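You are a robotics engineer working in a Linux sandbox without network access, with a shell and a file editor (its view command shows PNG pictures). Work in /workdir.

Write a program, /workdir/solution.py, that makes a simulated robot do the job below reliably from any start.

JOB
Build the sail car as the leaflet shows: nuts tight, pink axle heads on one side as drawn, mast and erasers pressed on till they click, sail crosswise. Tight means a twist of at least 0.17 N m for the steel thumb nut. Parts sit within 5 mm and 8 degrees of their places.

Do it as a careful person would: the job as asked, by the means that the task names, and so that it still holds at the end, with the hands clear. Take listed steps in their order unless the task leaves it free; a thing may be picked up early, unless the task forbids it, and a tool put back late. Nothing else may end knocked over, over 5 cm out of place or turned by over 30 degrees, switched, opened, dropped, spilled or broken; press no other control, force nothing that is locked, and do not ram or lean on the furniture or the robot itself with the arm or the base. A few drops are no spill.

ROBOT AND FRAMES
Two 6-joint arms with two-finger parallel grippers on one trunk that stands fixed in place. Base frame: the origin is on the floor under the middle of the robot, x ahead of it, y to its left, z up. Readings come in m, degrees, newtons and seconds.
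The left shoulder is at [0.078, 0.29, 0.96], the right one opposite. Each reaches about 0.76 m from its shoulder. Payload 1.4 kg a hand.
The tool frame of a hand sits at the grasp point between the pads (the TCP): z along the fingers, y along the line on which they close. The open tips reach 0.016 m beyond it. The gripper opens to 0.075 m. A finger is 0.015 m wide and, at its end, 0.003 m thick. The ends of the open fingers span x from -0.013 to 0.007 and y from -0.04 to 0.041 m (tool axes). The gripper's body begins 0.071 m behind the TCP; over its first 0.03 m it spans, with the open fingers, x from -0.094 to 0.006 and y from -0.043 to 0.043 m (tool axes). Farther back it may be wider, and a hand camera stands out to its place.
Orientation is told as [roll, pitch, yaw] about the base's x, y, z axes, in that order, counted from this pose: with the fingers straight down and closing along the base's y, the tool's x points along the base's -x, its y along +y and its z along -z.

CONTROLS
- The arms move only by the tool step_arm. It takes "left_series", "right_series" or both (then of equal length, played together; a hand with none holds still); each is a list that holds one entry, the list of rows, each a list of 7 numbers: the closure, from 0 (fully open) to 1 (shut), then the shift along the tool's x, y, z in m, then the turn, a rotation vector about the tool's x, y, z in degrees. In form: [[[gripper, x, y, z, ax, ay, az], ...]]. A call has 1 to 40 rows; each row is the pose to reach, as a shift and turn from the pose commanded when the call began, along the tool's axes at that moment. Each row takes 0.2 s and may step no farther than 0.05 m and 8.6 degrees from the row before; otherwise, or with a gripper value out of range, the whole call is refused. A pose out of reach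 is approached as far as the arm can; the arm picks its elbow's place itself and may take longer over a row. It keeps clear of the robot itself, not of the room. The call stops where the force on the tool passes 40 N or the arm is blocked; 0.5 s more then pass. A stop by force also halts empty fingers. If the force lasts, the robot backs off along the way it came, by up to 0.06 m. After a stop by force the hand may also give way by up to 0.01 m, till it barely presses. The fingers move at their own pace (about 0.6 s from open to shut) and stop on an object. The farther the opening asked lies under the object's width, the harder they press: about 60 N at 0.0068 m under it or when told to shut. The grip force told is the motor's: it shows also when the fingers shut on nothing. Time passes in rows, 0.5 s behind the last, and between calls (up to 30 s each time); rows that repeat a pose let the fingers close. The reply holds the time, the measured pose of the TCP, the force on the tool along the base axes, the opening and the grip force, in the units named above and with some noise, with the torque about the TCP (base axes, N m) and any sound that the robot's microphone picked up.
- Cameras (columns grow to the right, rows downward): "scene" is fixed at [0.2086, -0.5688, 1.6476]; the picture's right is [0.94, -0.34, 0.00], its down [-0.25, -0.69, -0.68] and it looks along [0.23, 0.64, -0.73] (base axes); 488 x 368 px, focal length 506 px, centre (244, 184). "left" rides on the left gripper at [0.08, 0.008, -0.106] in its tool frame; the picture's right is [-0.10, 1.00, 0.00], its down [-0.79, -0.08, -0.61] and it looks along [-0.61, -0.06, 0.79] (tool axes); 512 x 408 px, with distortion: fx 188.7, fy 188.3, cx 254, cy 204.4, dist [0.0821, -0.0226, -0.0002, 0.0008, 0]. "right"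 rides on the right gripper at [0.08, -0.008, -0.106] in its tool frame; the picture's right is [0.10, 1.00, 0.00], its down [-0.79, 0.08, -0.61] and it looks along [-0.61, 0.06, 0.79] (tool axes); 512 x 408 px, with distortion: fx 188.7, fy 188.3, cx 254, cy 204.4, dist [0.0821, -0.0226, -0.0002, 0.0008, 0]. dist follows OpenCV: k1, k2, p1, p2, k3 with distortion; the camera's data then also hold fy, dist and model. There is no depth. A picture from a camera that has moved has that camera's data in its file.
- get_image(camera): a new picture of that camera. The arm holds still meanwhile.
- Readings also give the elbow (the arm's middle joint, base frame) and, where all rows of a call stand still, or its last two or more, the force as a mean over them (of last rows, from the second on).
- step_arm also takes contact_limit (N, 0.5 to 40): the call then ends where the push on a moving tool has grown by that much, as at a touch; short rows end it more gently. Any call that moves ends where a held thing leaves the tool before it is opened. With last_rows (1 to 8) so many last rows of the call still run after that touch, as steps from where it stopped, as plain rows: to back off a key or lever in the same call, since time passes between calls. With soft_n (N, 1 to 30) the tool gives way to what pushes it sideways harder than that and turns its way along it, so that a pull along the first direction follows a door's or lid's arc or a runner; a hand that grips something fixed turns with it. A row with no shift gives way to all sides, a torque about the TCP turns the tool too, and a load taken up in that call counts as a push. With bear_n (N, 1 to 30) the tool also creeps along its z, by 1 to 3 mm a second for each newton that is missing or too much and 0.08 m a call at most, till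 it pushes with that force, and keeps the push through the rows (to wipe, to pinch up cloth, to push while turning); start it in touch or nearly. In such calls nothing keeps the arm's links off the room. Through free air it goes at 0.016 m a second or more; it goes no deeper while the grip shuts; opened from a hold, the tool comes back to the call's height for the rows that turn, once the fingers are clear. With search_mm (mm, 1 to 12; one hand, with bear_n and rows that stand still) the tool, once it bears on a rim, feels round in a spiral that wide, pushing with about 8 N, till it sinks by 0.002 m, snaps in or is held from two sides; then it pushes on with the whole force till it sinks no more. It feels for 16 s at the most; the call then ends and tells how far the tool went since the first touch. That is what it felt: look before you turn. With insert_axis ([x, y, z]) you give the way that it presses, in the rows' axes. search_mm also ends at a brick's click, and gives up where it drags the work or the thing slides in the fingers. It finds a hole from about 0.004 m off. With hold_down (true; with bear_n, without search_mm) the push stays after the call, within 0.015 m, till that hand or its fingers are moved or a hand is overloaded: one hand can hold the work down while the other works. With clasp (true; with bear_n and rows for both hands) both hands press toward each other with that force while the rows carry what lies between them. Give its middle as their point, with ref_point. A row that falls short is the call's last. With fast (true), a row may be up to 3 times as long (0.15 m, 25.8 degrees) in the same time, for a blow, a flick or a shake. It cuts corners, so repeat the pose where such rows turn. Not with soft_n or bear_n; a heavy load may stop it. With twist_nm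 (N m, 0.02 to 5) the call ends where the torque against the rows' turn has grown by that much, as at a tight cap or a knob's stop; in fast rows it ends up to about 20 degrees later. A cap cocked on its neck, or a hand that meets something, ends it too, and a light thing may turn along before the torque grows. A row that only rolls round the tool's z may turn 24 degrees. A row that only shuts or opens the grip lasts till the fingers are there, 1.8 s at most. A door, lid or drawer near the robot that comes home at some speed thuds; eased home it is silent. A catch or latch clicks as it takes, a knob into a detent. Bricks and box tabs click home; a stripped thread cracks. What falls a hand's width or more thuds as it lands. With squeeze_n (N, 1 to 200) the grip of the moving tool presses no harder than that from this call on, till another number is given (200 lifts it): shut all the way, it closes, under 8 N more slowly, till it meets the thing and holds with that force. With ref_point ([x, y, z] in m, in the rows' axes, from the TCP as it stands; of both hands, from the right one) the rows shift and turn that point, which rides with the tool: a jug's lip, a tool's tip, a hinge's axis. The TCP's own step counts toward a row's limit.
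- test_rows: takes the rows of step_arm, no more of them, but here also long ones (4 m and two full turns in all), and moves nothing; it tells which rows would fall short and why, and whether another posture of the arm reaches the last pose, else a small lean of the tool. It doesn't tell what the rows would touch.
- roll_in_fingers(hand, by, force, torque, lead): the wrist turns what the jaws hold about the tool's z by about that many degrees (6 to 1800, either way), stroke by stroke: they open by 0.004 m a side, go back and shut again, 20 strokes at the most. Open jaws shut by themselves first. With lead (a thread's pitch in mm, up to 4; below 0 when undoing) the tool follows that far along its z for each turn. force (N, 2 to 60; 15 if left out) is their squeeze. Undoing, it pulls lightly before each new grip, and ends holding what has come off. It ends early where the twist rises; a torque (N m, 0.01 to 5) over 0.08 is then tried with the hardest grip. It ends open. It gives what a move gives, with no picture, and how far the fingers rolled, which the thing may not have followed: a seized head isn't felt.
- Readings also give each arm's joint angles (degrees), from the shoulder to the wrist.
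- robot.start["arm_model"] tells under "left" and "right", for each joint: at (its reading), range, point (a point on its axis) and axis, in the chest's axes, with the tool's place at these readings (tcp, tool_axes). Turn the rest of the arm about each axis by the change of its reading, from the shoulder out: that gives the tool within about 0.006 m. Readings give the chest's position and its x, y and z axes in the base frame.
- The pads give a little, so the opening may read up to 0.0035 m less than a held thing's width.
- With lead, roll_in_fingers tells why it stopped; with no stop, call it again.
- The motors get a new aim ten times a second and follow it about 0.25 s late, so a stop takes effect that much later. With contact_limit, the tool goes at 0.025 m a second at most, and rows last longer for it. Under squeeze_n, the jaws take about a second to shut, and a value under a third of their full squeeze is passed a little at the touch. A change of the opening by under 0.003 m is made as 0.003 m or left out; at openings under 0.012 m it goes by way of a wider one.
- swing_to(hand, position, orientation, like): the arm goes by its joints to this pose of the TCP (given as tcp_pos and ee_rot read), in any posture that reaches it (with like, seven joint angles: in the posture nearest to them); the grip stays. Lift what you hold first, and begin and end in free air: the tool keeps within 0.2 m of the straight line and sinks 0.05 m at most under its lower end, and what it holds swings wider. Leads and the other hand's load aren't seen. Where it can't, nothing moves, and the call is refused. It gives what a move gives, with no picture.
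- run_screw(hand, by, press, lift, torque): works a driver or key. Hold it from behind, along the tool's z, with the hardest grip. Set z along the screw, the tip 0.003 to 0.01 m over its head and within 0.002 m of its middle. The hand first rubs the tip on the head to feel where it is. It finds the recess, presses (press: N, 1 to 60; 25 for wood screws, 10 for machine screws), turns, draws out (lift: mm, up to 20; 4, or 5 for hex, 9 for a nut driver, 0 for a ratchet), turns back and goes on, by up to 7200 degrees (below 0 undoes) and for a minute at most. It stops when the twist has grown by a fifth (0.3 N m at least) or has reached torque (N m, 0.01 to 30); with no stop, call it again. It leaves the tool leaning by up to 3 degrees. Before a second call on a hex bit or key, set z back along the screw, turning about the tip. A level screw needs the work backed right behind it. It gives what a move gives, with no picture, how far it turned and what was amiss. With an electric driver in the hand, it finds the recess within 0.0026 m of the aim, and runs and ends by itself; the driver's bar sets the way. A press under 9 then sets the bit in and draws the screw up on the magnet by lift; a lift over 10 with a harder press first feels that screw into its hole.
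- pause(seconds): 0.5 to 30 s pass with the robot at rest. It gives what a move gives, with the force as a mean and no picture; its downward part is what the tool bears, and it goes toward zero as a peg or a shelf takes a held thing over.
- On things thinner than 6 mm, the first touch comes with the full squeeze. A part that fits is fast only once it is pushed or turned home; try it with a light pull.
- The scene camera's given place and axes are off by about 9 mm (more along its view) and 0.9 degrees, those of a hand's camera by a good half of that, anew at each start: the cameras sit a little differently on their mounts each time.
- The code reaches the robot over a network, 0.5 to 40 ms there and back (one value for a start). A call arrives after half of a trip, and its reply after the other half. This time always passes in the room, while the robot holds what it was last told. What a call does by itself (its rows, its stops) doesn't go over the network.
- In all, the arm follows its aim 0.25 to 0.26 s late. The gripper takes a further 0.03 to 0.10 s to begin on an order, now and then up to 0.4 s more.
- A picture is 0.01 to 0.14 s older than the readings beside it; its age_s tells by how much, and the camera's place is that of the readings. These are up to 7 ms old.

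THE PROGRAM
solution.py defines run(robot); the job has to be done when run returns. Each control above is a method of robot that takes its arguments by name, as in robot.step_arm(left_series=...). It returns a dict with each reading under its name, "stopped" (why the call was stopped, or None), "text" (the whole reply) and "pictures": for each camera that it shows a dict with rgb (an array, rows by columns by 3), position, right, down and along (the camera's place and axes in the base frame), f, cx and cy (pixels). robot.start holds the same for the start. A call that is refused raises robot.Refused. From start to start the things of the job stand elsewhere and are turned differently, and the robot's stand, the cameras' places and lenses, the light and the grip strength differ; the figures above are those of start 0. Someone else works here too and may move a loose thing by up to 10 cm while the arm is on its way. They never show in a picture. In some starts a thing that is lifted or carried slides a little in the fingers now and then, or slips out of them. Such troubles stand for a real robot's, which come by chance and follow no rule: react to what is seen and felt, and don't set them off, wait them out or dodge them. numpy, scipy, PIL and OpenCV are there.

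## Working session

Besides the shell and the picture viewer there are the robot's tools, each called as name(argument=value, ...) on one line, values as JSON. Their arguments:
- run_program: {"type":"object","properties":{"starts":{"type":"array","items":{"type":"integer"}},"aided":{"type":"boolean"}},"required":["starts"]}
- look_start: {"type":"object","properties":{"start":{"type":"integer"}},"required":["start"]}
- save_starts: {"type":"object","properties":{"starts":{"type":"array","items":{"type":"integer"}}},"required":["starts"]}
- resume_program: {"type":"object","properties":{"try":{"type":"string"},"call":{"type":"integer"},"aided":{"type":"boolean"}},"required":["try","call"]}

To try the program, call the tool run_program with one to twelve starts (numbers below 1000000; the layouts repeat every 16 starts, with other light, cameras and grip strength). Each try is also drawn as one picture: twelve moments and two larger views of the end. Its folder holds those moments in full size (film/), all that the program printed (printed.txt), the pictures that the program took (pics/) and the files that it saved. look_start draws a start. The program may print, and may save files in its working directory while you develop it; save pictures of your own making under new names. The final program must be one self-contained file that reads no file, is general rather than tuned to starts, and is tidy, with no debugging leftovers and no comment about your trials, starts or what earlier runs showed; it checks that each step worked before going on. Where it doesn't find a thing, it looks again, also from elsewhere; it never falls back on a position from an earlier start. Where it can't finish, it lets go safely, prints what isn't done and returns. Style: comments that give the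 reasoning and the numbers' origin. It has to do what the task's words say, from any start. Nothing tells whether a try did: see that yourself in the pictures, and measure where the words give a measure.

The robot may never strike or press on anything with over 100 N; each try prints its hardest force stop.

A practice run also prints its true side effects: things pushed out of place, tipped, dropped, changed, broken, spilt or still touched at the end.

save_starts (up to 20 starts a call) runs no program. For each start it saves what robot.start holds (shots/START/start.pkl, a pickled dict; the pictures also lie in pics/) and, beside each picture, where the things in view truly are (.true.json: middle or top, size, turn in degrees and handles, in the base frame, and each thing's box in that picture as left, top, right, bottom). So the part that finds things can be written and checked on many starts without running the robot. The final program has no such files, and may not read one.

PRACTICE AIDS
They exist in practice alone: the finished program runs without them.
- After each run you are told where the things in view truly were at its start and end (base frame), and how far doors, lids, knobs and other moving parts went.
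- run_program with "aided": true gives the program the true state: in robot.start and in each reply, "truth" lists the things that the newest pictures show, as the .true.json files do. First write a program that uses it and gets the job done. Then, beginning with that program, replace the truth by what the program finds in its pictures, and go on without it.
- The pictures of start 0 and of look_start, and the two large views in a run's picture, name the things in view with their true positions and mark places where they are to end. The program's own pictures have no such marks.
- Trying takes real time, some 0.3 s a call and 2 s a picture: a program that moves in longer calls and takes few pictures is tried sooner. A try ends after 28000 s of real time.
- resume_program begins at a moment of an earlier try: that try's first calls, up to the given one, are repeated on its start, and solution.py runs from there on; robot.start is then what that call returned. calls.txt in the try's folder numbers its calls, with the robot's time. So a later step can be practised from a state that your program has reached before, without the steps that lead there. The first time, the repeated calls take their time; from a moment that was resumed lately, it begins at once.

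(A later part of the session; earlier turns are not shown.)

View /workdir/runs/021_start52/look021l.jpg

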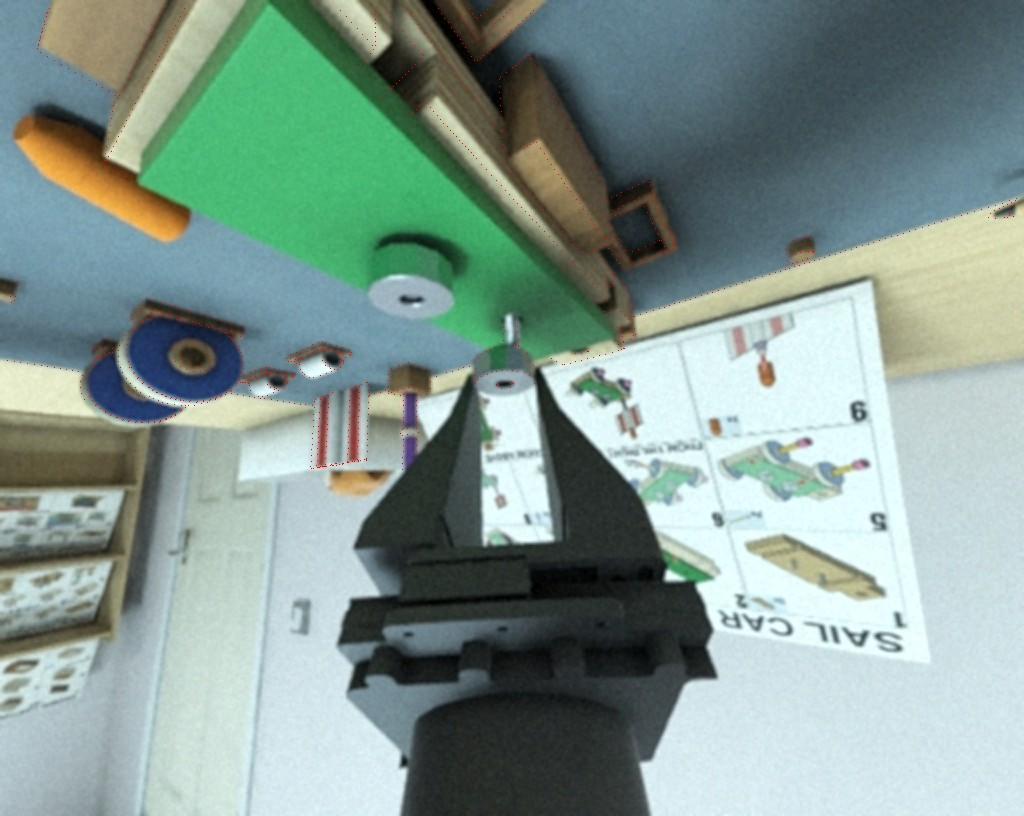

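```bash
cd /workdir; grep -n "STEP\|!!!" runs/021_start53/dbg.txt | cut -c1-150 | tail -14; n=$(grep -n "STEP 10" runs/021_start53/dbg.txt | head -1 | cut -d: -f1); awk -v n=$n 'NR>=n && NR<=n+62' runs/021_start53/dbg.txt | cut -c1-250
```

```text
185:#220 t389 c28 === STEP 7 the right front wheel go 0
202:#241 t412 c29 === STEP 8 the right rear wheel go 0
217:#260 t432 c31 === STEP 9 the rear axle go 0
263:#309 t490 c34 === STEP 10 the front axle go 0
330:#383 t579 c37 !!! Trouble the axle sticks on its way slide_home<fit_axle<attempt<go<build<run
332:#384 t579 c37 === STEP 10 the front axle go 1
345:#400 t601 c41 !!! NoWay no free way for the left hand route<travel<carry<bring<approach<fit_axle
347:#401 t601 c41 === STEP 10 the front axle go 2
350:#403 t604 c42 !!! NoWay no place to put the axle down put_down<recover<attempt<go<build<run
352:#404 t604 c42 === STEP 10 the front axle go 3
355:#405 t604 c45 !!! NoWay no free way for the left hand route<travel<bring<approach<fit_axle<attempt
359:#407 t604 c46 !!! NoWay no place to put the axle down put_down<recover<build<run<<module><_run_code
362:#408 t604 c47 !!! NoWay no place to put the axle down put_down<recover<build<run<<module><_run_code
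365:#409 t604 c47 !!! NoWay no place to put the axle down put_down<recover<build<run<<module><_run_code
#309 t490 c34 === STEP 10 the front axle go 0
#309 t490 c34 TAKE axle left cost 3.0 z src [ 0.34 -0.17 -0.93] dst [ 0.75 -0.19 -0.63] at [59.5 75.2 26.2] g [11.2  0.   4.6] q [ 18.  40. 129. -37.  92. 101.]
#311 t497 c35 L58 l 0.73 n849 x[ 0.9 -0.4  0.7  0.2  0.3  0.3] | axle 0.91/0.91 t0.88 n156 x[ 0.  -0.2  0.   0.   0.   0.2] p[119.7 318.5  17.1] z[ 0. -1.  0.] E[ 0 -1  0]
#312 t498 c35   home [0.5 0.1 0.6] [ 0.2 -0.3  0.1]
#316 t501 c35   home [-0.2 -0.3 -1.8] [-0.1  0.3  0.1]
#317 t502 c35   grip left 0 40 gap 15.6
#320 t506 c35 L59 l 0.67 n835 x[-1.5 -0.8  0.1  0.2 -0.1  0. ] | axle 0.95/0.95 t0.88 n164 x[-0.5 -0.4  0.9  0.1 -5.7 -0.7] p[ 60.7 230.7  27.5] z[ 0.07 -1.   -0.06] E[ 6  0 -4] | chassis 0.00/0.00 t0.50 n0 x[0. 0. 0. 0. 0. 0.] p[0.2 0.  0. ] z[0. 0.
#320 t506 c35 TAKE wheel right cost 0.5 z src [ 0.5   0.   -0.87] dst [ 0.5   0.   -0.87] at [ 58.4 -46.8  25.8] g [ 1.  29.5  0. ] q [ 38.  48.  78.  27. 108.  34.]
#322 t509 c36 L60 r 0.83 n1675 x[-0.4  0.3 -0.5 -0.1  0.   0. ] | wheel 0.63/0.63 t0.80 n102 x[ 0.1 -0.2 -0.1 -0.4  0.  -0.3] p[ 58.5 -47.   25.7] z[-0.02 -1.    0.  ] E[-1  0  0]
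#322 t509 c36 L61 r 0.83 n1682 x[-0.3  0.2 -0.3  0.   0.   0. ] | wheel 0.62/0.00 t0.80 n99 x[ 0.9 -0.1 -0.5 -0.1  0.  -0.1] p[ 58.5 -47.   25.7] z[-0.02 -1.    0.  ] E[-1  0  0]
#324 t512 c36   home [ 0.  -0.4 -1. ] [-0.2 -0.3 -0.1]
#328 t515 c36   home [ 1.  -0.3  0. ] [-0.1 -0.1  0.1]
#329 t516 c36   grip right 0 20 gap 13.7
#331 t516 c36 L62 l 0.61 n829 x[-0.1  0.1  0.1  0.1  0.1  0.1] r 0.77 n1414 x[ 1.   1.6 -0.5 -0.1  0.  -0.2] | axle 0.75/0.75 t0.85 n284 x[-1.4 -0.6  2.5 -0.1  6.1  0.6] p[ 63.3 231.4  24.7] z[-0.02 -1.    0.  ] E[ 3  1 -1] | wheel 0.82/0.82 t0.75 n5
#331 t516 c37 L63 l 0.61 n837 x[ 0.   0.  -0.1  0.1  0.   0. ] r 0.78 n1325 x[ 0.8  1.  -0.4  0.   0.  -0.2] | axle 0.95/0.95 t0.88 n293 x[-4.1 -0.4  6.8  0.2  1.7  0.2] p[ 69.5 234.   20.3] z[-0.05 -1.    0.02] E[ 7  3 -4]
#332 t519 c37   home [ 0.   1.  -1.2] [0.  0.3 0. ]
#333 t520 c37   short l 135.3 [  1.8 135.3  -1.6] [0.  0.4 0. ] lag [ 0.1 -0.4  0.6 -1.   0.3  0.2] gap 15.6
#333 t520 c37   short l 135.3 [  1.8 135.3  -1.6] [0.  0.4 0. ] lag [ 0.1 -0.4  0.6 -1.   0.3  0.2] gap 15.6
#334 t521 c37   short l 122.8 [  1.2 122.8  -2. ] [0.  0.4 0.3] lag [ 0.4 -0.4  0.4 -0.8  0.2  0.3] gap 15.6
#335 t522 c37   short l 111.2 [  2.4 111.2  -1.1] [0.3 0.1 0.5] lag [ 0.4 -0.4  0.3 -0.6 -0.1  0.3] gap 15.6
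#336 t524 c37   short l 99.9 [ 2.1 99.9  0.2] [ 0.4 -0.1  0.7] lag [ 0.4 -0.1  0.1 -0.4 -0.3  0.2] gap 15.6
#337 t525 c37   short l 88.0 [ 2.6 87.9  0. ] [ 0.4 -0.1  0.6] lag [ 0.3  0.2  0.1 -0.1 -0.3  0.3] gap 15.6
#338 t526 c37   short l 81.1 [ 3.1 81.  -0.9] [ 1.  -0.1  1.3] lag [ 0.6  0.1  0.1 -0.1 -0.9  0.5] gap 15.6
#339 t527 c37   short l 76.5 [ 3.5 76.4 -1.4] [ 1.1 -0.1  1.8] lag [ 0.8 -0.1  0.  -0.1 -1.8  0.4] gap 15.6
#340 t528 c37   short l 74.8 [ 3.2 74.8  0.3] [ 0.4 -0.3  0.8] lag [ 0.5 -0.5  0.3 -0.2 -3.1 -0.3] gap 15.6
#341 t529 c37   short l 74.0 [ 2.8 73.9 -0.3] [ 0.4 -0.2  0.8] lag [ 1.  -0.4  0.2  0.  -3.   0.1] gap 15.6
#342 t530 c37   short l 71.4 [ 2.6 71.4  0.2] [ 0.3 -0.2  0.4] lag [ 1.6 -0.4  0.1 -0.4 -4.8  0.2] gap 15.6
#343 t531 c37   short l 70.8 [ 2.4 70.8  0. ] [ 0.3 -0.1  0.5] lag [ 1.9 -0.2  0.1 -0.5 -4.4  0.5] gap 15.6
#344 t531 c37    TRUTH pencil [-57  -4  26] y0.0 t90 | wheel [57 46 27] y3.0 t93 | wheel [ 60 -47  26] y-1.0 t90 | pencil [57 65 29] y7.0 t92 | wheel [-57  47  26] y0.0 t90 | wheel [-58 -48  25] y-1.0 t90
#345 t532 c37   short l 76.2 [ 1.3 76.2  1.4] [ 0.  -0.2  0.1] lag [-0.3 -0.4  0.6 -0.3 -0.4 -0.3] gap 15.6
#346 t534 c37   short l 67.1 [ 1.8 67.1 -1.6] [0.3 0.2 1. ] lag [ 0.6  0.1  0.  -0.1 -0.3  0.1] gap 15.6
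#347 t535 c37   short l 58.9 [ 2.6 58.9 -1.3] [1.  0.1 1.3] lag [ 0.4 -0.1  0.2 -0.5 -1.1  0.4] gap 15.6
#348 t536 c37   short l 53.4 [ 2.9 53.3 -1.5] [1.  0.1 1.7] lag [ 0.7  0.2  0.1 -0.9 -1.7  0.3] gap 15.6
#349 t537 c37   short l 49.2 [ 2.9 49.1 -1.8] [1.3 0.2 1.9] lag [ 0.7  0.1  0.1 -1.1 -2.   0.4] gap 15.6
#350 t538 c37   short l 47.7 [ 2.7 47.6 -1.1] [0.6 0.  0.9] lag [ 0.5 -0.4  0.6 -1.3 -3.3 -0.3] gap 15.6
#351 t540 c37   short l 46.6 [ 2.1 46.5 -0.7] [ 0.4 -0.1  0.7] lag [ 1.7 -0.5  0.2 -1.2 -4.9  0.2] gap 15.6
#352 t540 c37    TRUTH pencil [-58  -4  26] y0.0 t90 | wheel [57 46 27] y2.0 t92 | wheel [ 60 -47  26] y0.0 t90 | pencil [57 41 28] y5.0 t92 | wheel [-58  47  26] y106.0 t90 | wheel [-58 -48  25] y0.0 t90
#353 t542 c37   short l 52.0 [ 4.6 52.  -0.4] [-0.1 -0.6 -0.5] lag [-1.  -0.9  1.   0.  -0.5 -0.4] gap 15.6
#354 t543 c37   short l 48.6 [ 3.8 48.5 -2.1] [ 1.  -0.3  1.8] lag [ 1.  -0.7  0.   0.5 -1.1  0.5] gap 15.6
#355 t544 c37   short l 48.3 [ 3.  48.2 -1.1] [ 0.6 -0.2  1. ] lag [ 0.7 -0.7  0.5 -0.3 -3.3 -0.3] gap 15.6
#356 t545 c37   short l 47.3 [ 2.9 47.2 -0.5] [ 0.5 -0.3  0.7] lag [ 1.7 -0.7  0.3 -0.7 -5.   0.2] gap 15.6
#357 t545 c37    TRUTH pencil [-58  -4  26] y1.0 t91 | wheel [56 47 28] y3.0 t92 | wheel [ 60 -47  26] y0.0 t90 | pencil [56 42 29] y7.0 t92 | wheel [-58  46  27] y89.0 t91 | wheel [-58 -48  25] y0.0 t90
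#358 t548 c37   short l 52.3 [ 1.9 52.2  1. ] [-0.8 -0.5 -1.5] lag [-1.5 -0.8  1.3 -0.4  0.4 -0.6] gap 15.6
#359 t549 c37   short l 48.2 [ 1.5 48.2 -2. ] [0.9 0.3 1.6] lag [ 1.  -0.1 -0.2 -0.4 -0.9  0.4] gap 15.6
#360 t550 c37   short l 47.7 [ 1.7 47.7 -1.3] [0.8 0.1 0.8] lag [ 0.7 -0.1  0.3 -1.3 -3.2 -0.1] gap 15.6
#361 t552 c37   short l 45.8 [ 1.6 45.8 -0.9] [ 0.5 -0.1  0.6] lag [ 1.5 -0.4  0.  -1.2 -5.   0.3] gap 15.6
#362 t552 c37   short l 45.5 [ 1.8 45.4 -1.2] [ 0.6 -0.2  0.7] lag [ 1.7 -0.6 -0.2 -0.6 -5.   0.5] gap 15.6
#363 t552 c37    TRUTH pencil [-58  -4  26] y0.0 t91 | wheel [57 46 28] y2.0 t92 | wheel [ 60 -47  26] y0.0 t90 | pencil [57 40 28] y7.0 t92 | wheel [-58  47  26] y92.0 t91 | wheel [-58 -48  25] y0.0 t90
#364 t555 c37   short l 51.9 [ 3.9 51.9  3.6] [-1.1 -0.6 -2.3] lag [-1.8 -0.9  1.5 -0.2  0.9 -0.5] gap 15.6
#365 t556 c37   short l 47.5 [ 3.6 47.4 -1. ] [ 0.8 -0.2  1.7] lag [ 0.9  0.   0.   0.1 -0.9  0.4] gap 15.6
#366 t558 c37   short l 47.1 [ 3.5 47.   0.5] [ 0.8 -0.5  1.2] lag [ 0.5 -0.5  0.4 -0.6 -3.8 -0.3] gap 15.6
#367 t559 c37   short l 45.3 [ 3.3 45.3  0.4] [ 0.4 -0.4  0.7] lag [ 1.5 -0.4  0.2 -0.5 -5.   0. ] gap 15.6
#368 t560 c37   short l 44.8 [ 3.6 44.8  0.2] [ 0.4 -0.4  0.7] lag [ 1.8 -0.7  0.2 -0.4 -4.9  0.4] gap 15.6
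#369 t560 c37    TRUTH pencil [-58  -4  26] y0.0 t90 | wheel [56 46 28] y2.0 t92 | wheel [ 60 -47  26] y0.0 t90 | pencil [57 39 28] y6.0 t92 | wheel [-58  47  26] y92.0 t90 | wheel [-58 -48  25] y0.0 t90
#370 t562 c37   short l 51.6 [ 0.4 51.6  4.4] [-1.8 -0.7 -3.3] lag [-2.2 -1.3  1.7  0.6  1.8 -0.8] gap 15.6
#371 t564 c37   short l 39.9 [ 1.8 39.9 -1.3] [ 0.2 -0.1  0.9] lag [ 0.3 -0.1  0.1  0.3 -0.4 -0.1] gap 15.6
#372 t565 c37   short l 35.3 [ 1.9 35.3 -2.3] [0.8 0.2 1.9] lag [ 0.8 -0.2 -0.1 -0.3 -1.2  0. ] gap 15.6
#373 t566 c37   short l 34.5 [ 1.9 34.5 -0.8] [ 0.5 -0.1  1.1] lag [ 0.5 -0.5  0.2 -0.9 -3.4 -0.5] gap 15.6
#374 t568 c37   short l 32.3 [ 1.7 32.3 -0.4] [ 0.4 -0.2  0.6] lag [ 1.5 -0.5 -0.1 -0.7 -5.  -0.1] gap 15.6
#375 t568 c37   short l 32.1 [ 1.8 32.  -0.2] [ 0.4 -0.2  0.7] lag [ 1.8 -0.4 -0.3 -0.7 -4.8  0.4] gap 15.6
#376 t568 c37    TRUTH pencil [-57  -4  26] y0.0 t90 | wheel [58 46 27] y2.0 t91 | wheel [ 60 -47  26] y-1.0 t90 | pencil [58 26 27] y4.0 t91 | wheel [-57  47  26] y18.0 t90 | wheel [-58 -48  25] y0.0 t90
#377 t571 c37   short l 40.6 [ 5.4 40.5  0.3] [-2.3 -0.4 -3.7] lag [-2.5 -1.5  2.3 -0.4  2.3 -1.1] gap 15.2
#378 t573 c37   short l 35.4 [ 3.7 35.3 -1.6] [ 1.  -0.2  1.7] lag [ 0.8 -0.6  0.3  0.1 -1.2  0.4] gap 15.2
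```

```bash
cd /workdir; head -32 runs/021_start59/dbg.txt | cut -c1-230; echo; head -40 runs/021_start61/dbg.txt | cut -c1-200
```

```text
#0 t0 c0 === STEP 0 finding the kit go 0
#4 t5 c1 L1 l 0.81 n1545 x[ 2.5 11.9  3.7  1.7  1.1 -2.8]
#4 t5 c2 hunt mast eraser True 0.77 [ 27.8 -60.2   8.3] [ 0.5  -0.87 -0.  ] False
#4 t5 c3 hunt nut True 0.72 [-136.    25.2    7. ] [0. 0. 1.] False
#4 t5 c4 hunt nut True 0.66 [-124.7 -124.    11.9] [ 0.01  1.   -0.  ] False
#7 t14 c5 L2 r 0.90 n1415 x[-7.8 -9.1  1.5  3.4 -0.7 -1. ]
#9 t17 c5    TRUTH 
#9 t17 c5 checkpoint 0
#9 t17 c5 === STEP 1 the deck go 0
#11 t20 c5 L3 l 0.74 n2748 x[-1.8 -0.1 -0.2  0.2  0.2  0. ]
#11 t20 c6 hunt nut True 0.91 [-124.9 -114.9    7. ] [-0.  0.  1.] False
#13 t23 c7 L4 l 0.86 n2851 x[ 0.2 -1.3  0.1  0.2 -0.1 -0.1]
#16 t28 c7 L5 r 0.76 n2754 x[-1.9  2.  -1.5 -0.1 -0.2 -0.1]
#16 t28 c8 hunt nut True 0.94 [-125.1 -114.8    7.1] [0. 0. 1.] True
#18 t30 c9 L6 r 0.75 n2687 x[ 1.1  1.8  0.3  0.   0.  -0.2]
#18 t30 c10 hunt nut True 0.77 [-136.1   24.8    7. ] [ 0. -0.  1.] False
#20 t33 c10 L7 r 0.79 n1733 x[ 2.7  2.   0.1 -0.4  0.5 -0.3]
#20 t33 c11 hunt mast eraser True 0.89 [ 23.4 -65.7   8.4] [ 0.99 -0.15  0.  ] True
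#20 t33 c11 TAKE deck right cost 5.7 z src [ 0.    0.34 -0.94] dst [ 0.34  0.   -0.94] at [ 0.  0. 36.] g [-4.  0. 14.] q [34. 60. 55. 50. 99. 33.]
#22 t40 c12 L8 r 0.82 n1764 x[-0.6 -1.  -0.5 -0.3 -0.6  0.1] | deck 0.66/0.66 t0.96 n226 x[ 0.4  0.1  0.  -0.3  0.  -0.1] p[-114.6 -254.9   12. ] z[0.   0.01 1.  ] E[0 0 0]
#22 t40 c12 L9 r 0.82 n1766 x[-0.1 -0.1 -0.1  0.   0.   0. ] | deck 0.68/0.00 t0.96 n223 x[-0.2 -1.   1.3 -0.6 -0.1  0. ] p[-114.6 -254.9   12. ] z[0.   0.01 1.  ] E[0 0 0]
#23 t42 c12   home [-0.3  0.1  0.1] [ 0.  -0.1  0.2]
#24 t43 c12   home [-0.1  0.5  0.6] [0.2 0.2 0.2]
#25 t44 c12   grip right 0 25 gap 55.2
#27 t49 c12    said ['stopped in row 6 (right hand): the held thing left the tool; the commanded pose is now the measured one']
#28 t49 c12 !!! Slip stopped in row 6 (right hand): the held thing left the tool; the commanded pose is now the measured one send<follow<travel<carry<bring<approach
#29 t49 c12    TRUTH deck [ -69 -224   25] y-14.0 t56
#29 t49 c12 === STEP 1 the deck go 1
#30 t50 c12   grip right 74.0 gap 74.2
#33 t54 c13 L10 r 0.82 n1622 x[ 0.6 -0.7 -1.  -0.2 -0.1  0. ]
#33 t54 c15 hunt deck False 0.47
#35 t59 c16 L11 r 0.83 n1302 x[-0.8 -0.2  0.2  0.   0.1  0. ]

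#0 t0 c0 === STEP 0 finding the kit go 0
#4 t3 c1 L1 l 0.87 n2877 x[-0.7  5.8  0.8 -0.4 -0.1  1.7]
#4 t3 c2 hunt mast eraser False 0.00
#4 t3 c4 hunt nut True 0.97 [-147.   -72.9    7. ] [0. 0. 1.] False
#4 t3 c5 hunt nut False 0.37
#7 t12 c5 L2 r 0.82 n1278 x[-15.3   9.6   2.2   2.8  -3.5   0.3]
#7 t12 c6 hunt mast eraser True 0.87 [163.  -27.6   2.8] [-0.92  0.19  0.35] False
#7 t12 c6 hunt nut True 0.83 [-180.3   24.    -3.9] [-0.  0. -1.] False
#9 t17 c6    TRUTH 
#9 t17 c6 checkpoint 0
#9 t17 c6 === STEP 1 the deck go 0
#11 t20 c7 L3 l 0.80 n2065 x[-2.2  5.2  1.9 -0.4  0.1  0.1]
#11 t20 c8 hunt nut True 0.98 [-147.   -72.9    7. ] [ 0. -0.  1.] True
#13 t23 c8 L4 l 0.79 n1883 x[-0.1  0.7  1.  -0.2  0.1 -0.1]
#13 t23 c12 hunt deck False 0.10
#13 t23 c13 hunt nut True 1.15 [-180.8   24.2   -4. ] [-0. -0. -1.] True
#15 t32 c14 L5 l 0.68 n1240 x[-0.9 -2.1  1.   0.3  0.1  0.2]
#15 t32 c19 hunt deck True 0.81 [-130.2 -278.8    4. ] [0.   0.01 1.  ] False
#15 t32 c20 hunt mast eraser True 0.90 [163.1 -27.5   3. ] [-0.92  0.17  0.35] True
#18 t44 c20 L6 r 0.74 n1631 x[-4.4  0.6 -2.8 -0.3 -0.7  0.2]
#18 t44 c26 hunt deck False 0.00
#20 t51 c26 L7 r 0.85 n1959 x[-2.   0.7  0.4 -0.2 -0.3  0.1]
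#20 t51 c32 hunt deck True 0.65 [-115.1 -251.4    4.1] [-0. -0.  1.] False
#22 t60 c32 L8 r 0.71 n1546 x[ 0.6 -0.6  0.1 -0.1  0.1  0.2]
#22 t60 c37 hunt deck False 0.35
#24 t68 c38 L9 r 0.70 n1461 x[-0.5  0.9  0.1 -0.2  0.  -0.1]
#24 t68 c41 hunt deck False 0.59
#27 t76 c41 L10 l 0.76 n2010 x[-0.4  0.   0.2 -0.2  0.1  0.1]
#27 t76 c46 hunt deck False 0.62
#29 t84 c47 L11 l 0.73 n1771 x[-0.1 -1.7  0.5  0.1  0.   0.3]
#29 t84 c53 hunt deck True 0.63 [-115.5 -251.9    4.2] [ 0.   -0.13  0.99] False
#32 t96 c53 L12 r 0.71 n1507 x[-0.9  0.8  0.5 -0.2  0.  -0.1]
#32 t96 c59 hunt deck False 0.37
#34 t107 c60 L13 r 0.90 n818 x[ 0.2  3.8  0.4 -0.5 -0.1  0. ]
#34 t107 c62 hunt deck False 0.00
#37 t114 c62 L14 l 0.81 n1209 x[ 0.1  2.2 -0.5 -0.2 -0.1 -0.1]
#37 t114 c65 hunt deck False 0.00
#39 t119 c65 L15 l 0.81 n2036 x[-0.7 -0.4  0.3 -0.1 -0.2  0.2]
#39 t119 c71 hunt deck True 0.64 [-115.4 -251.6    4.2] [-0.   -0.12  0.99] False
#42 t131 c72 L16 r 0.72 n1522 x[ 0.4 -0.8 -0.3  0.1 -0.1  0.1]
```

```bash
cd /workdir; grep -H "!!! Slip" runs/*/dbg.txt | grep -v "sweep\|tighten" | sed 's/stopped in row//; s/the commanded pose is now the measured one//' | cut -c1-190; echo; ls -d runs/* | wc -l; grep -c "TAKE" runs/*/dbg.txt | awk -F: '{s+=$2} END {print s " takes"}'; grep -H "no longer where" runs/*/dbg.txt | cut -c1-110
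```

```text
runs/021_start49/dbg.txt:#468 t682 c41 !!! Slip  1 (right hand): the held thing left the tool;  send<grip<g<take<g<carry
runs/021_start59/dbg.txt:#28 t49 c12 !!! Slip  6 (right hand): the held thing left the tool;  send<follow<travel<carry<bring<approach
runs/021_start63/dbg.txt:#375 t555 c33 !!! Slip  1 (right hand): the held thing left the tool;  send<grip<g<take<g<carry

58
343 takes
runs/020_start32/dbg.txt:#254 t299 c33 !!! Trouble the axle is no longer where it was take<g<regrip<fit_hub<at
runs/020_start32/dbg.txt:#286 t346 c41 !!! Trouble the hub eraser is no longer where it was take<g<carry<bring
runs/020_start36/dbg.txt:#238 t284 c33 !!! Trouble the hub eraser is no longer where it was take<g<carry<bring
runs/020_start36/dbg.txt:#241 t291 c35 !!! Trouble the hub eraser is no longer where it was take<g<carry<bring
runs/020_start40/dbg.txt:#40 t62 c17 !!! Trouble the mast eraser is no longer where it was take<g<carry<go_rou
runs/020_start45/dbg.txt:#43 t65 c17 !!! Trouble the nut is no longer where it was take<g<carry<bring<hook_in<
runs/021_start49/dbg.txt:#485 t701 c45 !!! Trouble the axle is no longer where it was take<g<regrip<fit_hub<at
runs/021_start50/dbg.txt:#395 t610 c40 !!! Trouble the axle is no longer where it was take<g<regrip<fit_hub<at
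runs/021_start52/dbg.txt:#39 t56 c14 !!! Trouble the nut is no longer where it was take<g<carry<bring<hook_in<
runs/021_start54/dbg.txt:#356 t541 c37 !!! Trouble the axle is no longer where it was take<g<regrip<fit_hub<at
runs/021_start62/dbg.txt:#387 t584 c37 !!! Trouble the axle is no longer where it was take<g<regrip<fit_hub<at
```

```bash
cd /workdir; sed -n 1,490p src/b_vision.py
```

```text
# ---------------------------------------------------------------------------------------------
# Seeing: things are built of convex solids, and their edges are fitted to a picture's edges.
# ---------------------------------------------------------------------------------------------

STEP = 1.0          # mm between the points laid on a solid's edges
SPACING = 2.5       # px between those of them that are used in a picture
GAMMA = 2.2         # pixel values go with this root of the light
BEYOND = np.array([150.0, 160, 160])    # walls, floor and leaflet are all light and greyish
STEEL = ((170, 180, 190), (100, 110, 120))      # it mirrors the room, so it may as well look dark or white


class Hull:
    """A convex solid with flat faces. paint is its colour on top and at the sides."""

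    def __init__(self, corners, paint, seen=True):
        self.corners, self.paint, self.seen = np.array(corners, float), paint, seen
        self.middle = self.corners.mean(0)
        self.reach = np.linalg.norm(self.corners - self.middle, axis=1).max()
        self.hull = ConvexHull(self.corners)
        self.planes = np.unique(self.hull.equations.round(7), axis=0)

    def edges(self):
        """Rows of: point, tangent, the normals of the two faces, running number."""
        rows, hull = [], self.hull
        for i, face in enumerate(hull.simplices):
            for k, j in enumerate(hull.neighbors[i]):
                n1, n2 = hull.equations[i, :3], hull.equations[j, :3]
                if j > i and n1 @ n2 < 0.99999:
                    a, b = self.corners[np.delete(face, k)]
                    n = max(1, round(np.linalg.norm(b - a) / STEP))
                    points = a + np.outer((np.arange(n) + 0.5) / n, b - a)
                    rows.append(np.c_[points, np.tile(np.r_[unit(b - a), n1, n2], (n, 1)), np.arange(n) - n // 2])
        return np.vstack(rows)

    def outline(self, eye):
        return np.zeros((0, 13))

    def wire(self):
        """Points on the edges, for telling how near other things come."""
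        rows = self.edges()
        return np.vstack([self.corners, rows[rows[:, 12] % (4 if self.reach < 100 else 12) == 0, :3]])

    def cast(self, eye, rays):
        """How far each ray goes till it enters the solid, and the normal there."""
        rate = rays @ self.planes[:, :3].T
        rate[np.abs(rate) < 1e-12] = 1e-12
        t = -(self.planes[:, :3] @ eye + self.planes[:, 3]) / rate
        entering = np.where(rate < 0, t, -np.inf)
        face, enter = entering.argmax(1), entering.max(1)
        hit = (enter > 0) & (enter < np.where(rate > 0, t, np.inf).min(1))
        return np.where(hit, enter, np.inf), self.planes[face, :3]

    def distance(self, points):
        return (points @ self.planes[:, :3].T + self.planes[:, 3]).max(1)


class Round:
    """A cylinder or cone from a to b with the radii r0 and r1. `scale` squashes it along its own axes."""

    def __init__(self, a, b, r0, r1, paint, seen=True):
        a, b = np.array(a, float), np.array(b, float)
        self.frame, self.length = along(a, b - a), np.linalg.norm(b - a)
        self.r0, self.slope, self.paint, self.seen = r0, (r1 - r0) / self.length, paint, seen
        self.middle, self.reach, self.scale = (a + b) / 2, np.hypot(self.length / 2, max(r0, r1)), np.ones(3)

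    def _rows(self, around, height, tangent, cap):
        out = np.c_[np.cos(around), np.sin(around), 0 * around]
        side = unit(out / self.scale - self.slope * Z)
        points = out * self.scale * (self.r0 + self.slope * height)[:, None] + np.outer(height, Z)
        R = self.frame[:3, :3].T
        other = np.tile(cap * Z, (len(out), 1)) if cap else -side
        return np.c_[apply(self.frame, points), unit(tangent(out) * self.scale) @ R, side @ R, other @ R,
                     np.arange(len(out)) - len(out) // 2]

    def edges(self):
        rows = []
        for height, cap in ((0, -1), (self.length, 1)):
            n = max(8, round(2 * np.pi * (self.r0 + self.slope * height) / STEP))
            rows.append(self._rows(np.arange(n) * 2 * np.pi / n, np.full(n, height), lambda o: np.cross(Z, o), cap))
        return np.vstack(rows)

    def outline(self, eye):
        """The two lines where the side turns away from the eye."""
        x, y, z = apply(inv(self.frame), eye) / self.scale
        cosine = (self.r0 + self.slope * z) / max(np.hypot(x, y), 1e-9)
        n = round(self.length / STEP)
        if abs(cosine) >= 1 or n < 2:
            return np.zeros((0, 13))
        height = (np.arange(n) + 0.5) / n * self.length
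        return np.vstack([self._rows(np.full(n, np.arctan2(y, x) + s * np.arccos(cosine)), height,
                                     lambda o: Z + self.slope * o, 0) for s in (-1, 1)])

    def wire(self):
        """Rings of points, for telling how near other things come."""
        around = np.linspace(0, 2 * np.pi, 8 if self.r0 < 9 else 16, endpoint=False)
        heights = np.linspace(0, self.length, 2 + int(self.length / max(8, self.r0)))
        return apply(self.frame, [[(self.r0 + self.slope * h) * np.cos(a), (self.r0 + self.slope * h) * np.sin(a), h]
                                  for h in heights for a in around])

    def cast(self, eye, rays):
        o, d, k = apply(inv(self.frame), eye) / self.scale, rays @ self.frame[:3, :3] / self.scale, self.slope
        r = self.r0 + k * o[2]
        a = d[:, 0] ** 2 + d[:, 1] ** 2 - (k * d[:, 2]) ** 2
        b = d[:, 0] * o[0] + d[:, 1] * o[1] - k * r * d[:, 2]
        with np.errstate(all='ignore'):
            t = (-b - np.sqrt(b * b - a * (o[0] ** 2 + o[1] ** 2 - r * r))) / a
            height = o[2] + t * d[:, 2]
            t = np.where((t > 0) & (height >= 0) & (height <= self.length), t, np.inf)
            level = np.where(d[:, 2] > 0, 0, self.length)
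            tc = (level - o[2]) / d[:, 2]
            cap = (tc > 0) & (tc < t) & (np.hypot(o[0] + tc * d[:, 0], o[1] + tc * d[:, 1]) <= self.r0 + k * level)
        t = np.where(cap, tc, t)
        side = unit(unit((o + d * np.minimum(t, 1e6)[:, None]) * [1, 1, 0]) - k * Z)
        return t, np.where(cap[:, None], -np.sign(d[:, 2:]) * Z, side) @ self.frame[:3, :3].T

    def distance(self, points):
        x, y, z = apply(inv(self.frame), points).T
        return np.maximum(np.hypot(x, y) - self.r0 - self.slope * np.clip(z, 0, self.length),
                          np.maximum(-z, z - self.length))


def box(x, y, z, paint, seen=True):
    return Hull(list(itertools.product(x, y, z)), paint, seen)


def rod(z0, z1, r0, r1, paint, at=(0, 0), seen=True):
    return Round((*at, z0), (*at, z1), r0, r1, paint, seen)


class Thing:
    """Solids that move as one, and their pose T in the board's frame."""

    def __init__(self, name, solids, T=None):
        self.name, self.solids, self.T = name, solids, np.eye(4) if T is None else T
        self.middles = np.array([s.middle for s in solids])
        self.reaches = np.array([s.reach for s in solids])
        frames = [s.wire() for s in solids]
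        self.wire = np.vstack(frames)
        self.lows, self.highs = np.array([f.min(0) for f in frames]), np.array([f.max(0) for f in frames])
        self.low, self.high = self.lows.min(0), self.highs.max(0)
        self.middle, self.reach = (self.low + self.high) / 2, np.linalg.norm(self.high - self.low) / 2
        self._edges = None

    @property
    def p(self):
        return self.T[:3, 3]

    @property
    def axis(self):
        return self.T[:3, 2]

    def at(self, height):
        return self.p + height * self.axis

    def edges(self, eye):
        """The edge points that face the eye, in the thing's own frame, each with its solid's number."""
        def numbered(rows_of):
            rows = [(rows_of(s), i) for i, s in enumerate(self.solids) if s.seen]
            return np.vstack([np.zeros((0, 14))] + [np.c_[r, np.full(len(r), i)] for r, i in rows])
        if self._edges is None:
            self._edges = numbered(lambda s: s.edges())
        eye, E = apply(inv(self.T), eye), self._edges
        sight = eye - E[:, :3]
        facing = ((sight * E[:, 6:9]).sum(1) > 0) | ((sight * E[:, 9:12]).sum(1) > 0)
        return np.vstack([E[facing], numbered(lambda s: s.outline(eye))])

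    @property
    def centre(self):
        return apply(self.T, self.middle)

    def distance(self, points, within):
        """The least distance of the points from the thing (below 0 inside it), capped at `within`."""
        points = (points - self.p) @ self.T[:3, :3]
        points = points[((points > self.low - within) & (points < self.high + within)).all(1)]
        if not len(points):
            return within
        near = ((self.lows < points.max(0) + within) & (self.highs > points.min(0) - within)).all(1)
        return min([within] + [self.solids[i].distance(points).min() for i in np.flatnonzero(near)])


def clearance(these, those, within):
    """The least gap between two groups of things, capped at `within`. Convex solids can only meet with an edge."""
    centres, reaches = np.array([b.centre for b in those]).reshape(-1, 3), np.array([b.reach for b in those])
    gap = within
    for a in these:
        wire = apply(a.T, a.wire)
        for i in np.flatnonzero(np.linalg.norm(centres - a.centre, axis=1) < reaches + a.reach + within):
            b = those[i]
            gap = min(gap, b.distance(wire, within), a.distance(apply(b.T, b.wire), within))
            if gap < -3:
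                return gap
    return gap


def render(things, eye, rays, skip=None):
    """For each unit ray: the distance to the first solid, its colour, and the thing's number."""
    far, colour, owner = np.full(len(rays), np.inf), np.tile(BEYOND, (len(rays), 1)), np.full(len(rays), -1)
    for n, thing in enumerate(things):
        o, d = apply(inv(thing.T), eye), rays @ thing.T[:3, :3]
        to = thing.middles - o
        square = (to * to).sum(1) - thing.reaches ** 2
        near = (to @ d.T) > np.where(square > 0, np.sqrt(np.abs(square)), -np.inf)[:, None]
        if skip is not None:
            own = np.flatnonzero(skip[0] == n)
            near[skip[1][own], own] = False
        for k in np.flatnonzero(near.any(1)):
            i = np.flatnonzero(near[k])
            t, normal = thing.solids[k].cast(o, d[i])
            first = t < far[i]
            i = i[first]
            top, side = np.array(thing.solids[k].paint, float)
            up = np.clip(normal[first] @ thing.T[2, :3], -0.4, 1)
            far[i], colour[i], owner[i] = t[first], side * (top / side) ** up[:, None], n
    return far, colour, owner


def tone(rgb):
    """Logarithmic colours: their differences hardly depend on the light or the colour cast."""
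    return np.log(rgb + 18.0)


def weigh(step):
    """Shadows change brightness, not hue: so brightness counts less in a colour step."""
    return step - 0.55 * step.mean(-1, keepdims=True)


class View:
    """A picture and the pose T of its camera (x right, y down, z along the view)."""

    def __init__(self, picture):
        self.rgb = np.asarray(picture['rgb'], np.float32)[..., :3]
        self.size = np.array(self.rgb.shape[1::-1])
        self.f = np.array([picture['f'], picture.get('fy', picture['f'])], float)
        self.centre = np.array([picture['cx'], picture['cy']]) - 0.5     # pixel (0, 0) spans 0 to 1
        self.lens = np.r_[picture.get('dist', np.zeros(5)), np.zeros(5)][:5]
        u, _, v = np.linalg.svd(np.c_[picture['right'], picture['down'], picture['along']])
        self.T = pose(1000 * np.asarray(picture['position']), u @ v)
        self.light = cv2.GaussianBlur((self.rgb / 255) ** GAMMA, (0, 0), 0.7)
        self.known_slopes = {}

    def slopes(self, blur):
        """Each pixel's colour steps to the right and downward, in the picture blurred by so many px."""
        if blur not in self.known_slopes:
            tones = weigh(tone(cv2.GaussianBlur(self.rgb, (0, 0), blur)))
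            self.known_slopes[blur] = np.dstack(np.gradient(tones, axis=(1, 0))).reshape(-1, 6) * np.float32(2.5 * blur)
        return self.known_slopes[blur]

    def pixels(self, points):
        """Pixels of points given in the camera's frame; far outside the picture if they aren't in view."""
        xy = points[..., :2] / np.maximum(points[..., 2:], 1e-6)
        r2 = (xy * xy).sum(-1)
        outside, r2 = r2 > 3.2, np.minimum(r2, 3.2)
        k1, k2, p1, p2, k3 = self.lens
        x, y = xy[..., 0], xy[..., 1]
        gain = 1 + r2 * (k1 + r2 * (k2 + r2 * k3))
        xy = np.stack([x * gain + 2 * p1 * x * y + p2 * (r2 + 2 * x * x),
                       y * gain + 2 * p2 * x * y + p1 * (r2 + 2 * y * y)], -1)
        return np.where(outside[..., None], -1e4, xy * self.f + self.centre)

    def project(self, points):
        return self.pixels(apply(inv(self.T), points))

    def rays(self, pixels):
        K = np.array([[self.f[0], 0, self.centre[0]], [0, self.f[1], self.centre[1]], [0, 0, 1]])
        xy = cv2.undistortPoints(np.asarray(pixels, float).reshape(-1, 1, 2), K, self.lens)[:, 0]
        return unit(np.c_[xy, np.ones(len(xy))]) @ self.T[:3, :3].T

    def inside(self, pixels, margin=3):
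        return np.all((pixels >= margin) & (pixels <= self.size - 1 - margin), axis=-1)

    def sample(self, pixels, image=None):
        """The light (or another image) at a table (rows by columns by 2) of pixels."""
        return cv2.remap(self.light if image is None else image, pixels.astype(np.float32), None,
                         cv2.INTER_CUBIC, borderMode=cv2.BORDER_REPLICATE)


def edges_of(view, things, wanted, spacing=SPACING):
    """The edges of `wanted` that the view should show, with all `things` in the way or behind them."""
    eye, rows = view.T[:3, 3], [np.zeros((0, 9))]
    for n, thing in enumerate(things):
        if thing in wanted:
            E = thing.edges(eye)
            points, tangents = apply(thing.T, E[:, :3]), E[:, 3:6] @ thing.T[:3, :3].T
            px = view.project(points)
            run = view.project(points + 0.1 * STEP * tangents) - px
            stride = np.maximum(1, np.round(0.1 * spacing / np.maximum(np.linalg.norm(run, axis=1), 1e-3)))
            keep = view.inside(px) & (E[:, 12] % stride == 0) & (stride < 4 * spacing)
            rows.append(np.c_[points, px, unit(run[:, ::-1] * [1, -1]), np.full(len(E), n), E[:, 13]][keep])
    rows = np.vstack(rows)
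    if len(rows):
        sight = rows[:, :3] - eye
        far = render(things, eye, unit(sight), rows[:, 7:].T.astype(int))[0]
        rows = rows[far > np.linalg.norm(sight, axis=1) - 0.3]
    step, plain = np.zeros((0, 3)), np.zeros(0)
    if len(rows):
        across = rows[:, None, 3:5] + np.array([-2.4, -0.5, 0.5, 2.4])[:, None] * rows[:, None, 5:7]
        steps = weigh(np.diff(tone(render(things, eye, view.rays(across))[1]).reshape(-1, 4, 3), axis=1))
        step, sizes = steps[:, 1], np.linalg.norm(steps, axis=2)
        # An edge with another one close beside it is blurred into it and so counts less.
        plain = 1 / (1 + (3 * (sizes[:, 0] + sizes[:, 2]) / np.maximum(sizes[:, 1], 1e-3)) ** 2)
    shiny = np.array([things[n].solids[k].paint is STEEL for n, k in rows[:, 7:].astype(int)], bool)
    keep = np.linalg.norm(step, axis=1) > 0.12
    step[shiny] = 0
    rows = rows[keep]
    return Edges(view, rows[:, :3], rows[:, 5:7], step[keep], plain[keep], rows[:, 7].astype(int))


class Edges:
    """Points on edges, with the edge's normal in the picture and the colour step along it (0: any step)."""

    def __init__(self, view, points, normal, step, plain, source=None):
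        self.view, self.points, self.normal, self.step, self.plain = view, points, normal, step, plain
        self.source, self.shiny = source, ~step.any(1)
        self.size = np.where(self.shiny, 0.5, np.linalg.norm(step, axis=1))

    def __len__(self):
        return len(self.points)

    def every(self, n):
        return Edges(self.view, self.points[::n], self.normal[::n], self.step[::n], self.plain[::n], self.source[::n])

    def search(self, px, reach):
        """Looks across each edge within `reach` px: the best place, and how well it fits (0 to 1)."""
        s = np.arange(-reach - 1.5, reach + 1.51, 0.5)
        line = px[:, None] + s[:, None] * self.normal[:, None]
        side = (self.normal[:, ::-1] * [1, -1])[:, None]
        colours = np.maximum(sum(self.view.sample(line + k * side) for k in (-1, 0, 1)) / 3, 0)
        tones = tone(255 * colours ** (1 / GAMMA))
        step = weigh(tones[:, 4:] - tones[:, :-4])
        strength = np.linalg.norm(step, axis=2)
        match = np.where(self.shiny[:, None], strength, (step * unit(self.step)[:, None]).sum(2))
        likeness = np.clip(match / np.maximum(strength, 1e-6), 0, 1)
        fit = np.clip(match / (0.3 * self.size[:, None] + 0.03), 0, 1) * likeness ** 2
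        i = np.arange(len(px))
        peaks = (match[:, 1:-1] >= match[:, :-2]) & (match[:, 1:-1] > match[:, 2:])
        best = (peaks * fit[:, 1:-1] * np.exp(-0.5 * (s[3:-3] / reach) ** 2) * (2 + np.tanh(match[:, 1:-1]))).argmax(1) + 1
        # The lens blurs light, not tones: so the place of a step in brightness is taken from the light.
        # A step in hue is better taken from the tones, where the shading of round things hardly shifts it.
        light = colours[:, 4:] - colours[:, :-4]
        light = (light * unit(light[i, best])[:, None]).sum(2)
        hue = step - step.mean(2, keepdims=True)
        hued = np.sqrt(3) * self.step.std(1) > np.maximum(0.93 * self.size, 0.3)
        slope = np.where(hued[:, None], (hue * unit(hue[i, best])[:, None]).sum(2), light)
        top = best
        for _ in range(3):
            top = np.clip(top + np.stack([slope[i, top + k] for k in (-1, 0, 1)]).argmax(0) - 1, 1, slope.shape[1] - 2)
        a, b, c = slope[i, top - 1], slope[i, top], slope[i, top + 1]
        fine = 0.5 * (a - c) / np.minimum(a - 2 * b + c, -1e-9)
        good = peaks[i, best - 1] & (np.abs(fine) <= 0.6) & self.view.inside(px)
        return px + (s[top + 2] + 0.5 * np.clip(fine, -1, 1))[:, None] * self.normal, fit[i, best] * good

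    def agreement(self, px, blur):
        """For many guesses of the points' pixels (guesses by points by 2): how well the picture agrees."""
        slopes, normal, scores = self.view.slopes(blur), self.normal[self.shiny], []
        wanted = ((self.normal[:, :, None] * unit(self.step)[:, None]).reshape(-1, 6)).astype(np.float32)
        for part in np.array_split(px, max(1, px.size // 400000)):
            at = np.clip(np.rint(part).astype(int), 0, self.view.size - 1)
            found = slopes[at[..., 1] * self.view.size[0] + at[..., 0]]
            match, steel = np.einsum('gpk,pk->gp', found, wanted), found[:, self.shiny]
            match[:, self.shiny] = np.linalg.norm(steel[..., :3] * normal[:, :1] + steel[..., 3:] * normal[:, 1:], axis=2)
            likeness = np.clip(match / (np.sqrt(np.einsum('gpk,gpk->gp', found, found)) + 1e-6), 0, 1)
            fit = np.clip(match / (0.5 * self.size + 0.05), 0, 1) * likeness ** (2 + 4 * self.shiny)
            scores.append((fit * self.view.inside(part, 0)).mean(1))
        return np.concatenate(scores)


def settle(pixels_of, sets, information, reaches, start=None):
    """
    Fits a few numbers to edges. pixels_of(numbers) gives the pixels of each set's points; `information`
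    (an inverse covariance) holds the numbers near 0. Returns them, their covariance, and for each point
    whether its edge was found where the fit puts it.
    """
    n = len(information)
    x = np.zeros(n) if start is None else np.array(start, float)
    normal, plain = np.vstack([e.normal for e in sets]), np.concatenate([e.plain for e in sets])
    for reach in reaches:
        px = pixels_of(x)
        found, fit = (np.concatenate(a) for a in zip(*[e.search(p, reach) for e, p in zip(sets, px)]))
        px = np.vstack(px)
        J = np.stack([((np.vstack(pixels_of(x + 0.01 * d)) - px) * normal).sum(1) / 0.01 for d in np.eye(n)], 1)
        fit = fit * (np.abs(J).max(1) < 1e3)
        gap, dx = ((found - px) * normal).sum(1), np.zeros(n)
        for scale in np.geomspace(reach / 1.5, max(0.45, reach / 6), 6):
            # Neighbouring points err alike, so each counts as if it were good to 1 px only.
            weight = fit * (0.15 + 0.85 * plain) / (1 + ((gap - J @ dx) / scale) ** 2) ** (1 if reach > 3 else 1.5)
            H = J.T @ (J * weight[:, None]) + information
            dx = np.linalg.solve(H, J.T @ (gap * weight) - information @ x)
        x = x + dx
    return x, np.linalg.inv(H), (fit > 0.3) & (np.abs(gap - J @ dx) < 1.0)


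def guess(sets, pixels_of, doubt):
    """
    A rough start for settle: draws many shifts and turns from the covariance `doubt`, keeps those that
    agree best with the pictures, and draws again round them. pixels_of(shifts, rotations) gives the pixels.
    """
    random, middle = np.random.default_rng(0), np.zeros(6)
    for _ in range(4):
        draws = random.multivariate_normal(middle, 1.5 * doubt, 700, method='eigh')
        draws[0] = middle
        pixels = pixels_of(draws[:, :3], Rotation.from_rotvec(draws[:, 3:], degrees=True).as_matrix())
        spread = max(np.median(np.linalg.norm(px[:50] - px[0], axis=2)) for px in pixels)
        if spread < 1.5:
            break
        blur = 4 if spread > 12 else 2.5 if spread > 5 else 1.5
        best = np.argsort(-sum(len(e) * e.agreement(px, blur) for e, px in zip(sets, pixels)))[:8]
        middle, doubt = draws[best[0]], 0.5 * np.cov(draws[best].T) + 0.06 * doubt
    return middle


class Fit:
    """
    Moves cameras and loose things till the things' edges lie on those in the pictures. `loose` gives for
    each view or thing that may move a frame and the covariance of its shift and turn in that frame.
    `riders` tells which things move along with which view. Only the `wanted` things' edges are used.
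    """

    def __init__(self, views, things, wanted, loose, riders):
        self.views, self.things, self.wanted, self.loose, self.riders = views, things, wanted, loose, riders
        self.movers = list(loose)
        self.homes = {m: m.T for m in self.movers + list(riders)}
        self.x = np.zeros(6 * len(loose))
        for mover in self.movers:
            self.roughly(mover)
        information = block_diag(*[np.linalg.inv(doubt) for _, doubt in loose.values()])
        for spacing, reaches in ((5, (5, 3)), (SPACING, (3, 2, 1.5))):
            self.sets = [edges_of(view, things, wanted, spacing) for view in views]
            self.sets = [e for e in self.sets if len(e)]
            self.doubts, self.hits = np.linalg.inv(information), np.zeros(0, bool)
            if self.sets:
                self.x, self.doubts, self.hits = settle(self.projector(), self.sets, information, reaches, self.x)
            self.move(self.x)

    def block(self, mover):
        return slice(6 * self.movers.index(mover), 6 * self.movers.index(mover) + 6)

    def move(self, x):
        steps = {m: frame @ nudge(x[self.block(m)]) @ inv(frame) for m, (frame, _) in self.loose.items()}
        for m, home in self.homes.items():
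            m.T = steps.get(self.riders.get(m), np.eye(4)) @ steps.get(m, np.eye(4)) @ home

    def projector(self):
        groups = [[(thing, e.source == n, apply(inv(thing.T), e.points[e.source == n]))
                   for n, thing in enumerate(self.things) if thing in self.homes and (e.source == n).any()]
                  for e in self.sets]

        def pixels_of(x):
            self.move(x)
            pixels = []
            for edges, group in zip(self.sets, groups):
                points = edges.points.copy()
                for thing, own, local in group:
                    points[own] = apply(thing.T, local)
                pixels.append(edges.view.project(points))
            return pixels
        return pixels_of

    def roughly(self, mover):
        """Searches for one mover alone, where it may be farther off than settle reaches."""
        frame, doubt = self.loose[mover]
        if np.sqrt(np.trace(doubt[:3, :3])) + 2 * np.sqrt(np.trace(doubt[3:, 3:])) < 4.5:
            return
        camera = mover in self.views
        if camera:
            sets = [edges_of(mover, self.things, [t for t in self.wanted if t not in self.riders], 9)]
        else:
            sets = [edges_of(view, self.things, [mover], 4) for view in self.views]
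        sets = [e.every(1 + len(e) // 200) for e in sets if len(e) > 5]
        frame = mover.T @ inv(self.homes[mover]) @ frame

        def pixels_of(shifts, turns):
            local = [apply(inv(frame), e.points) for e in sets]
            moved = [(p - shifts[:, None]) @ turns if camera else p @ turns.swapaxes(1, 2) + shifts[:, None] for p in local]
            return [e.view.project(apply(frame, p)) for e, p in zip(sets, moved)]
        if sets:
            self.x[self.block(mover)] = guess(sets, pixels_of, doubt)
            self.move(self.x)

    def doubt(self, mover):
        return self.doubts[self.block(mover), self.block(mover)]

    def weights(self, things, view=None):
        numbers = [n for n, thing in enumerate(self.things) if thing in things]
        return np.concatenate([[]] + [e.plain * np.isin(e.source, numbers) * (view in (None, e.view)) for e in self.sets])

    def share(self, things, view=None):
        """Which share of these things' edges was found; a handful of points counts for little."""
        weights = self.weights(things, view)
        return float(weights @ self.hits / (weights.sum() + 3))
```

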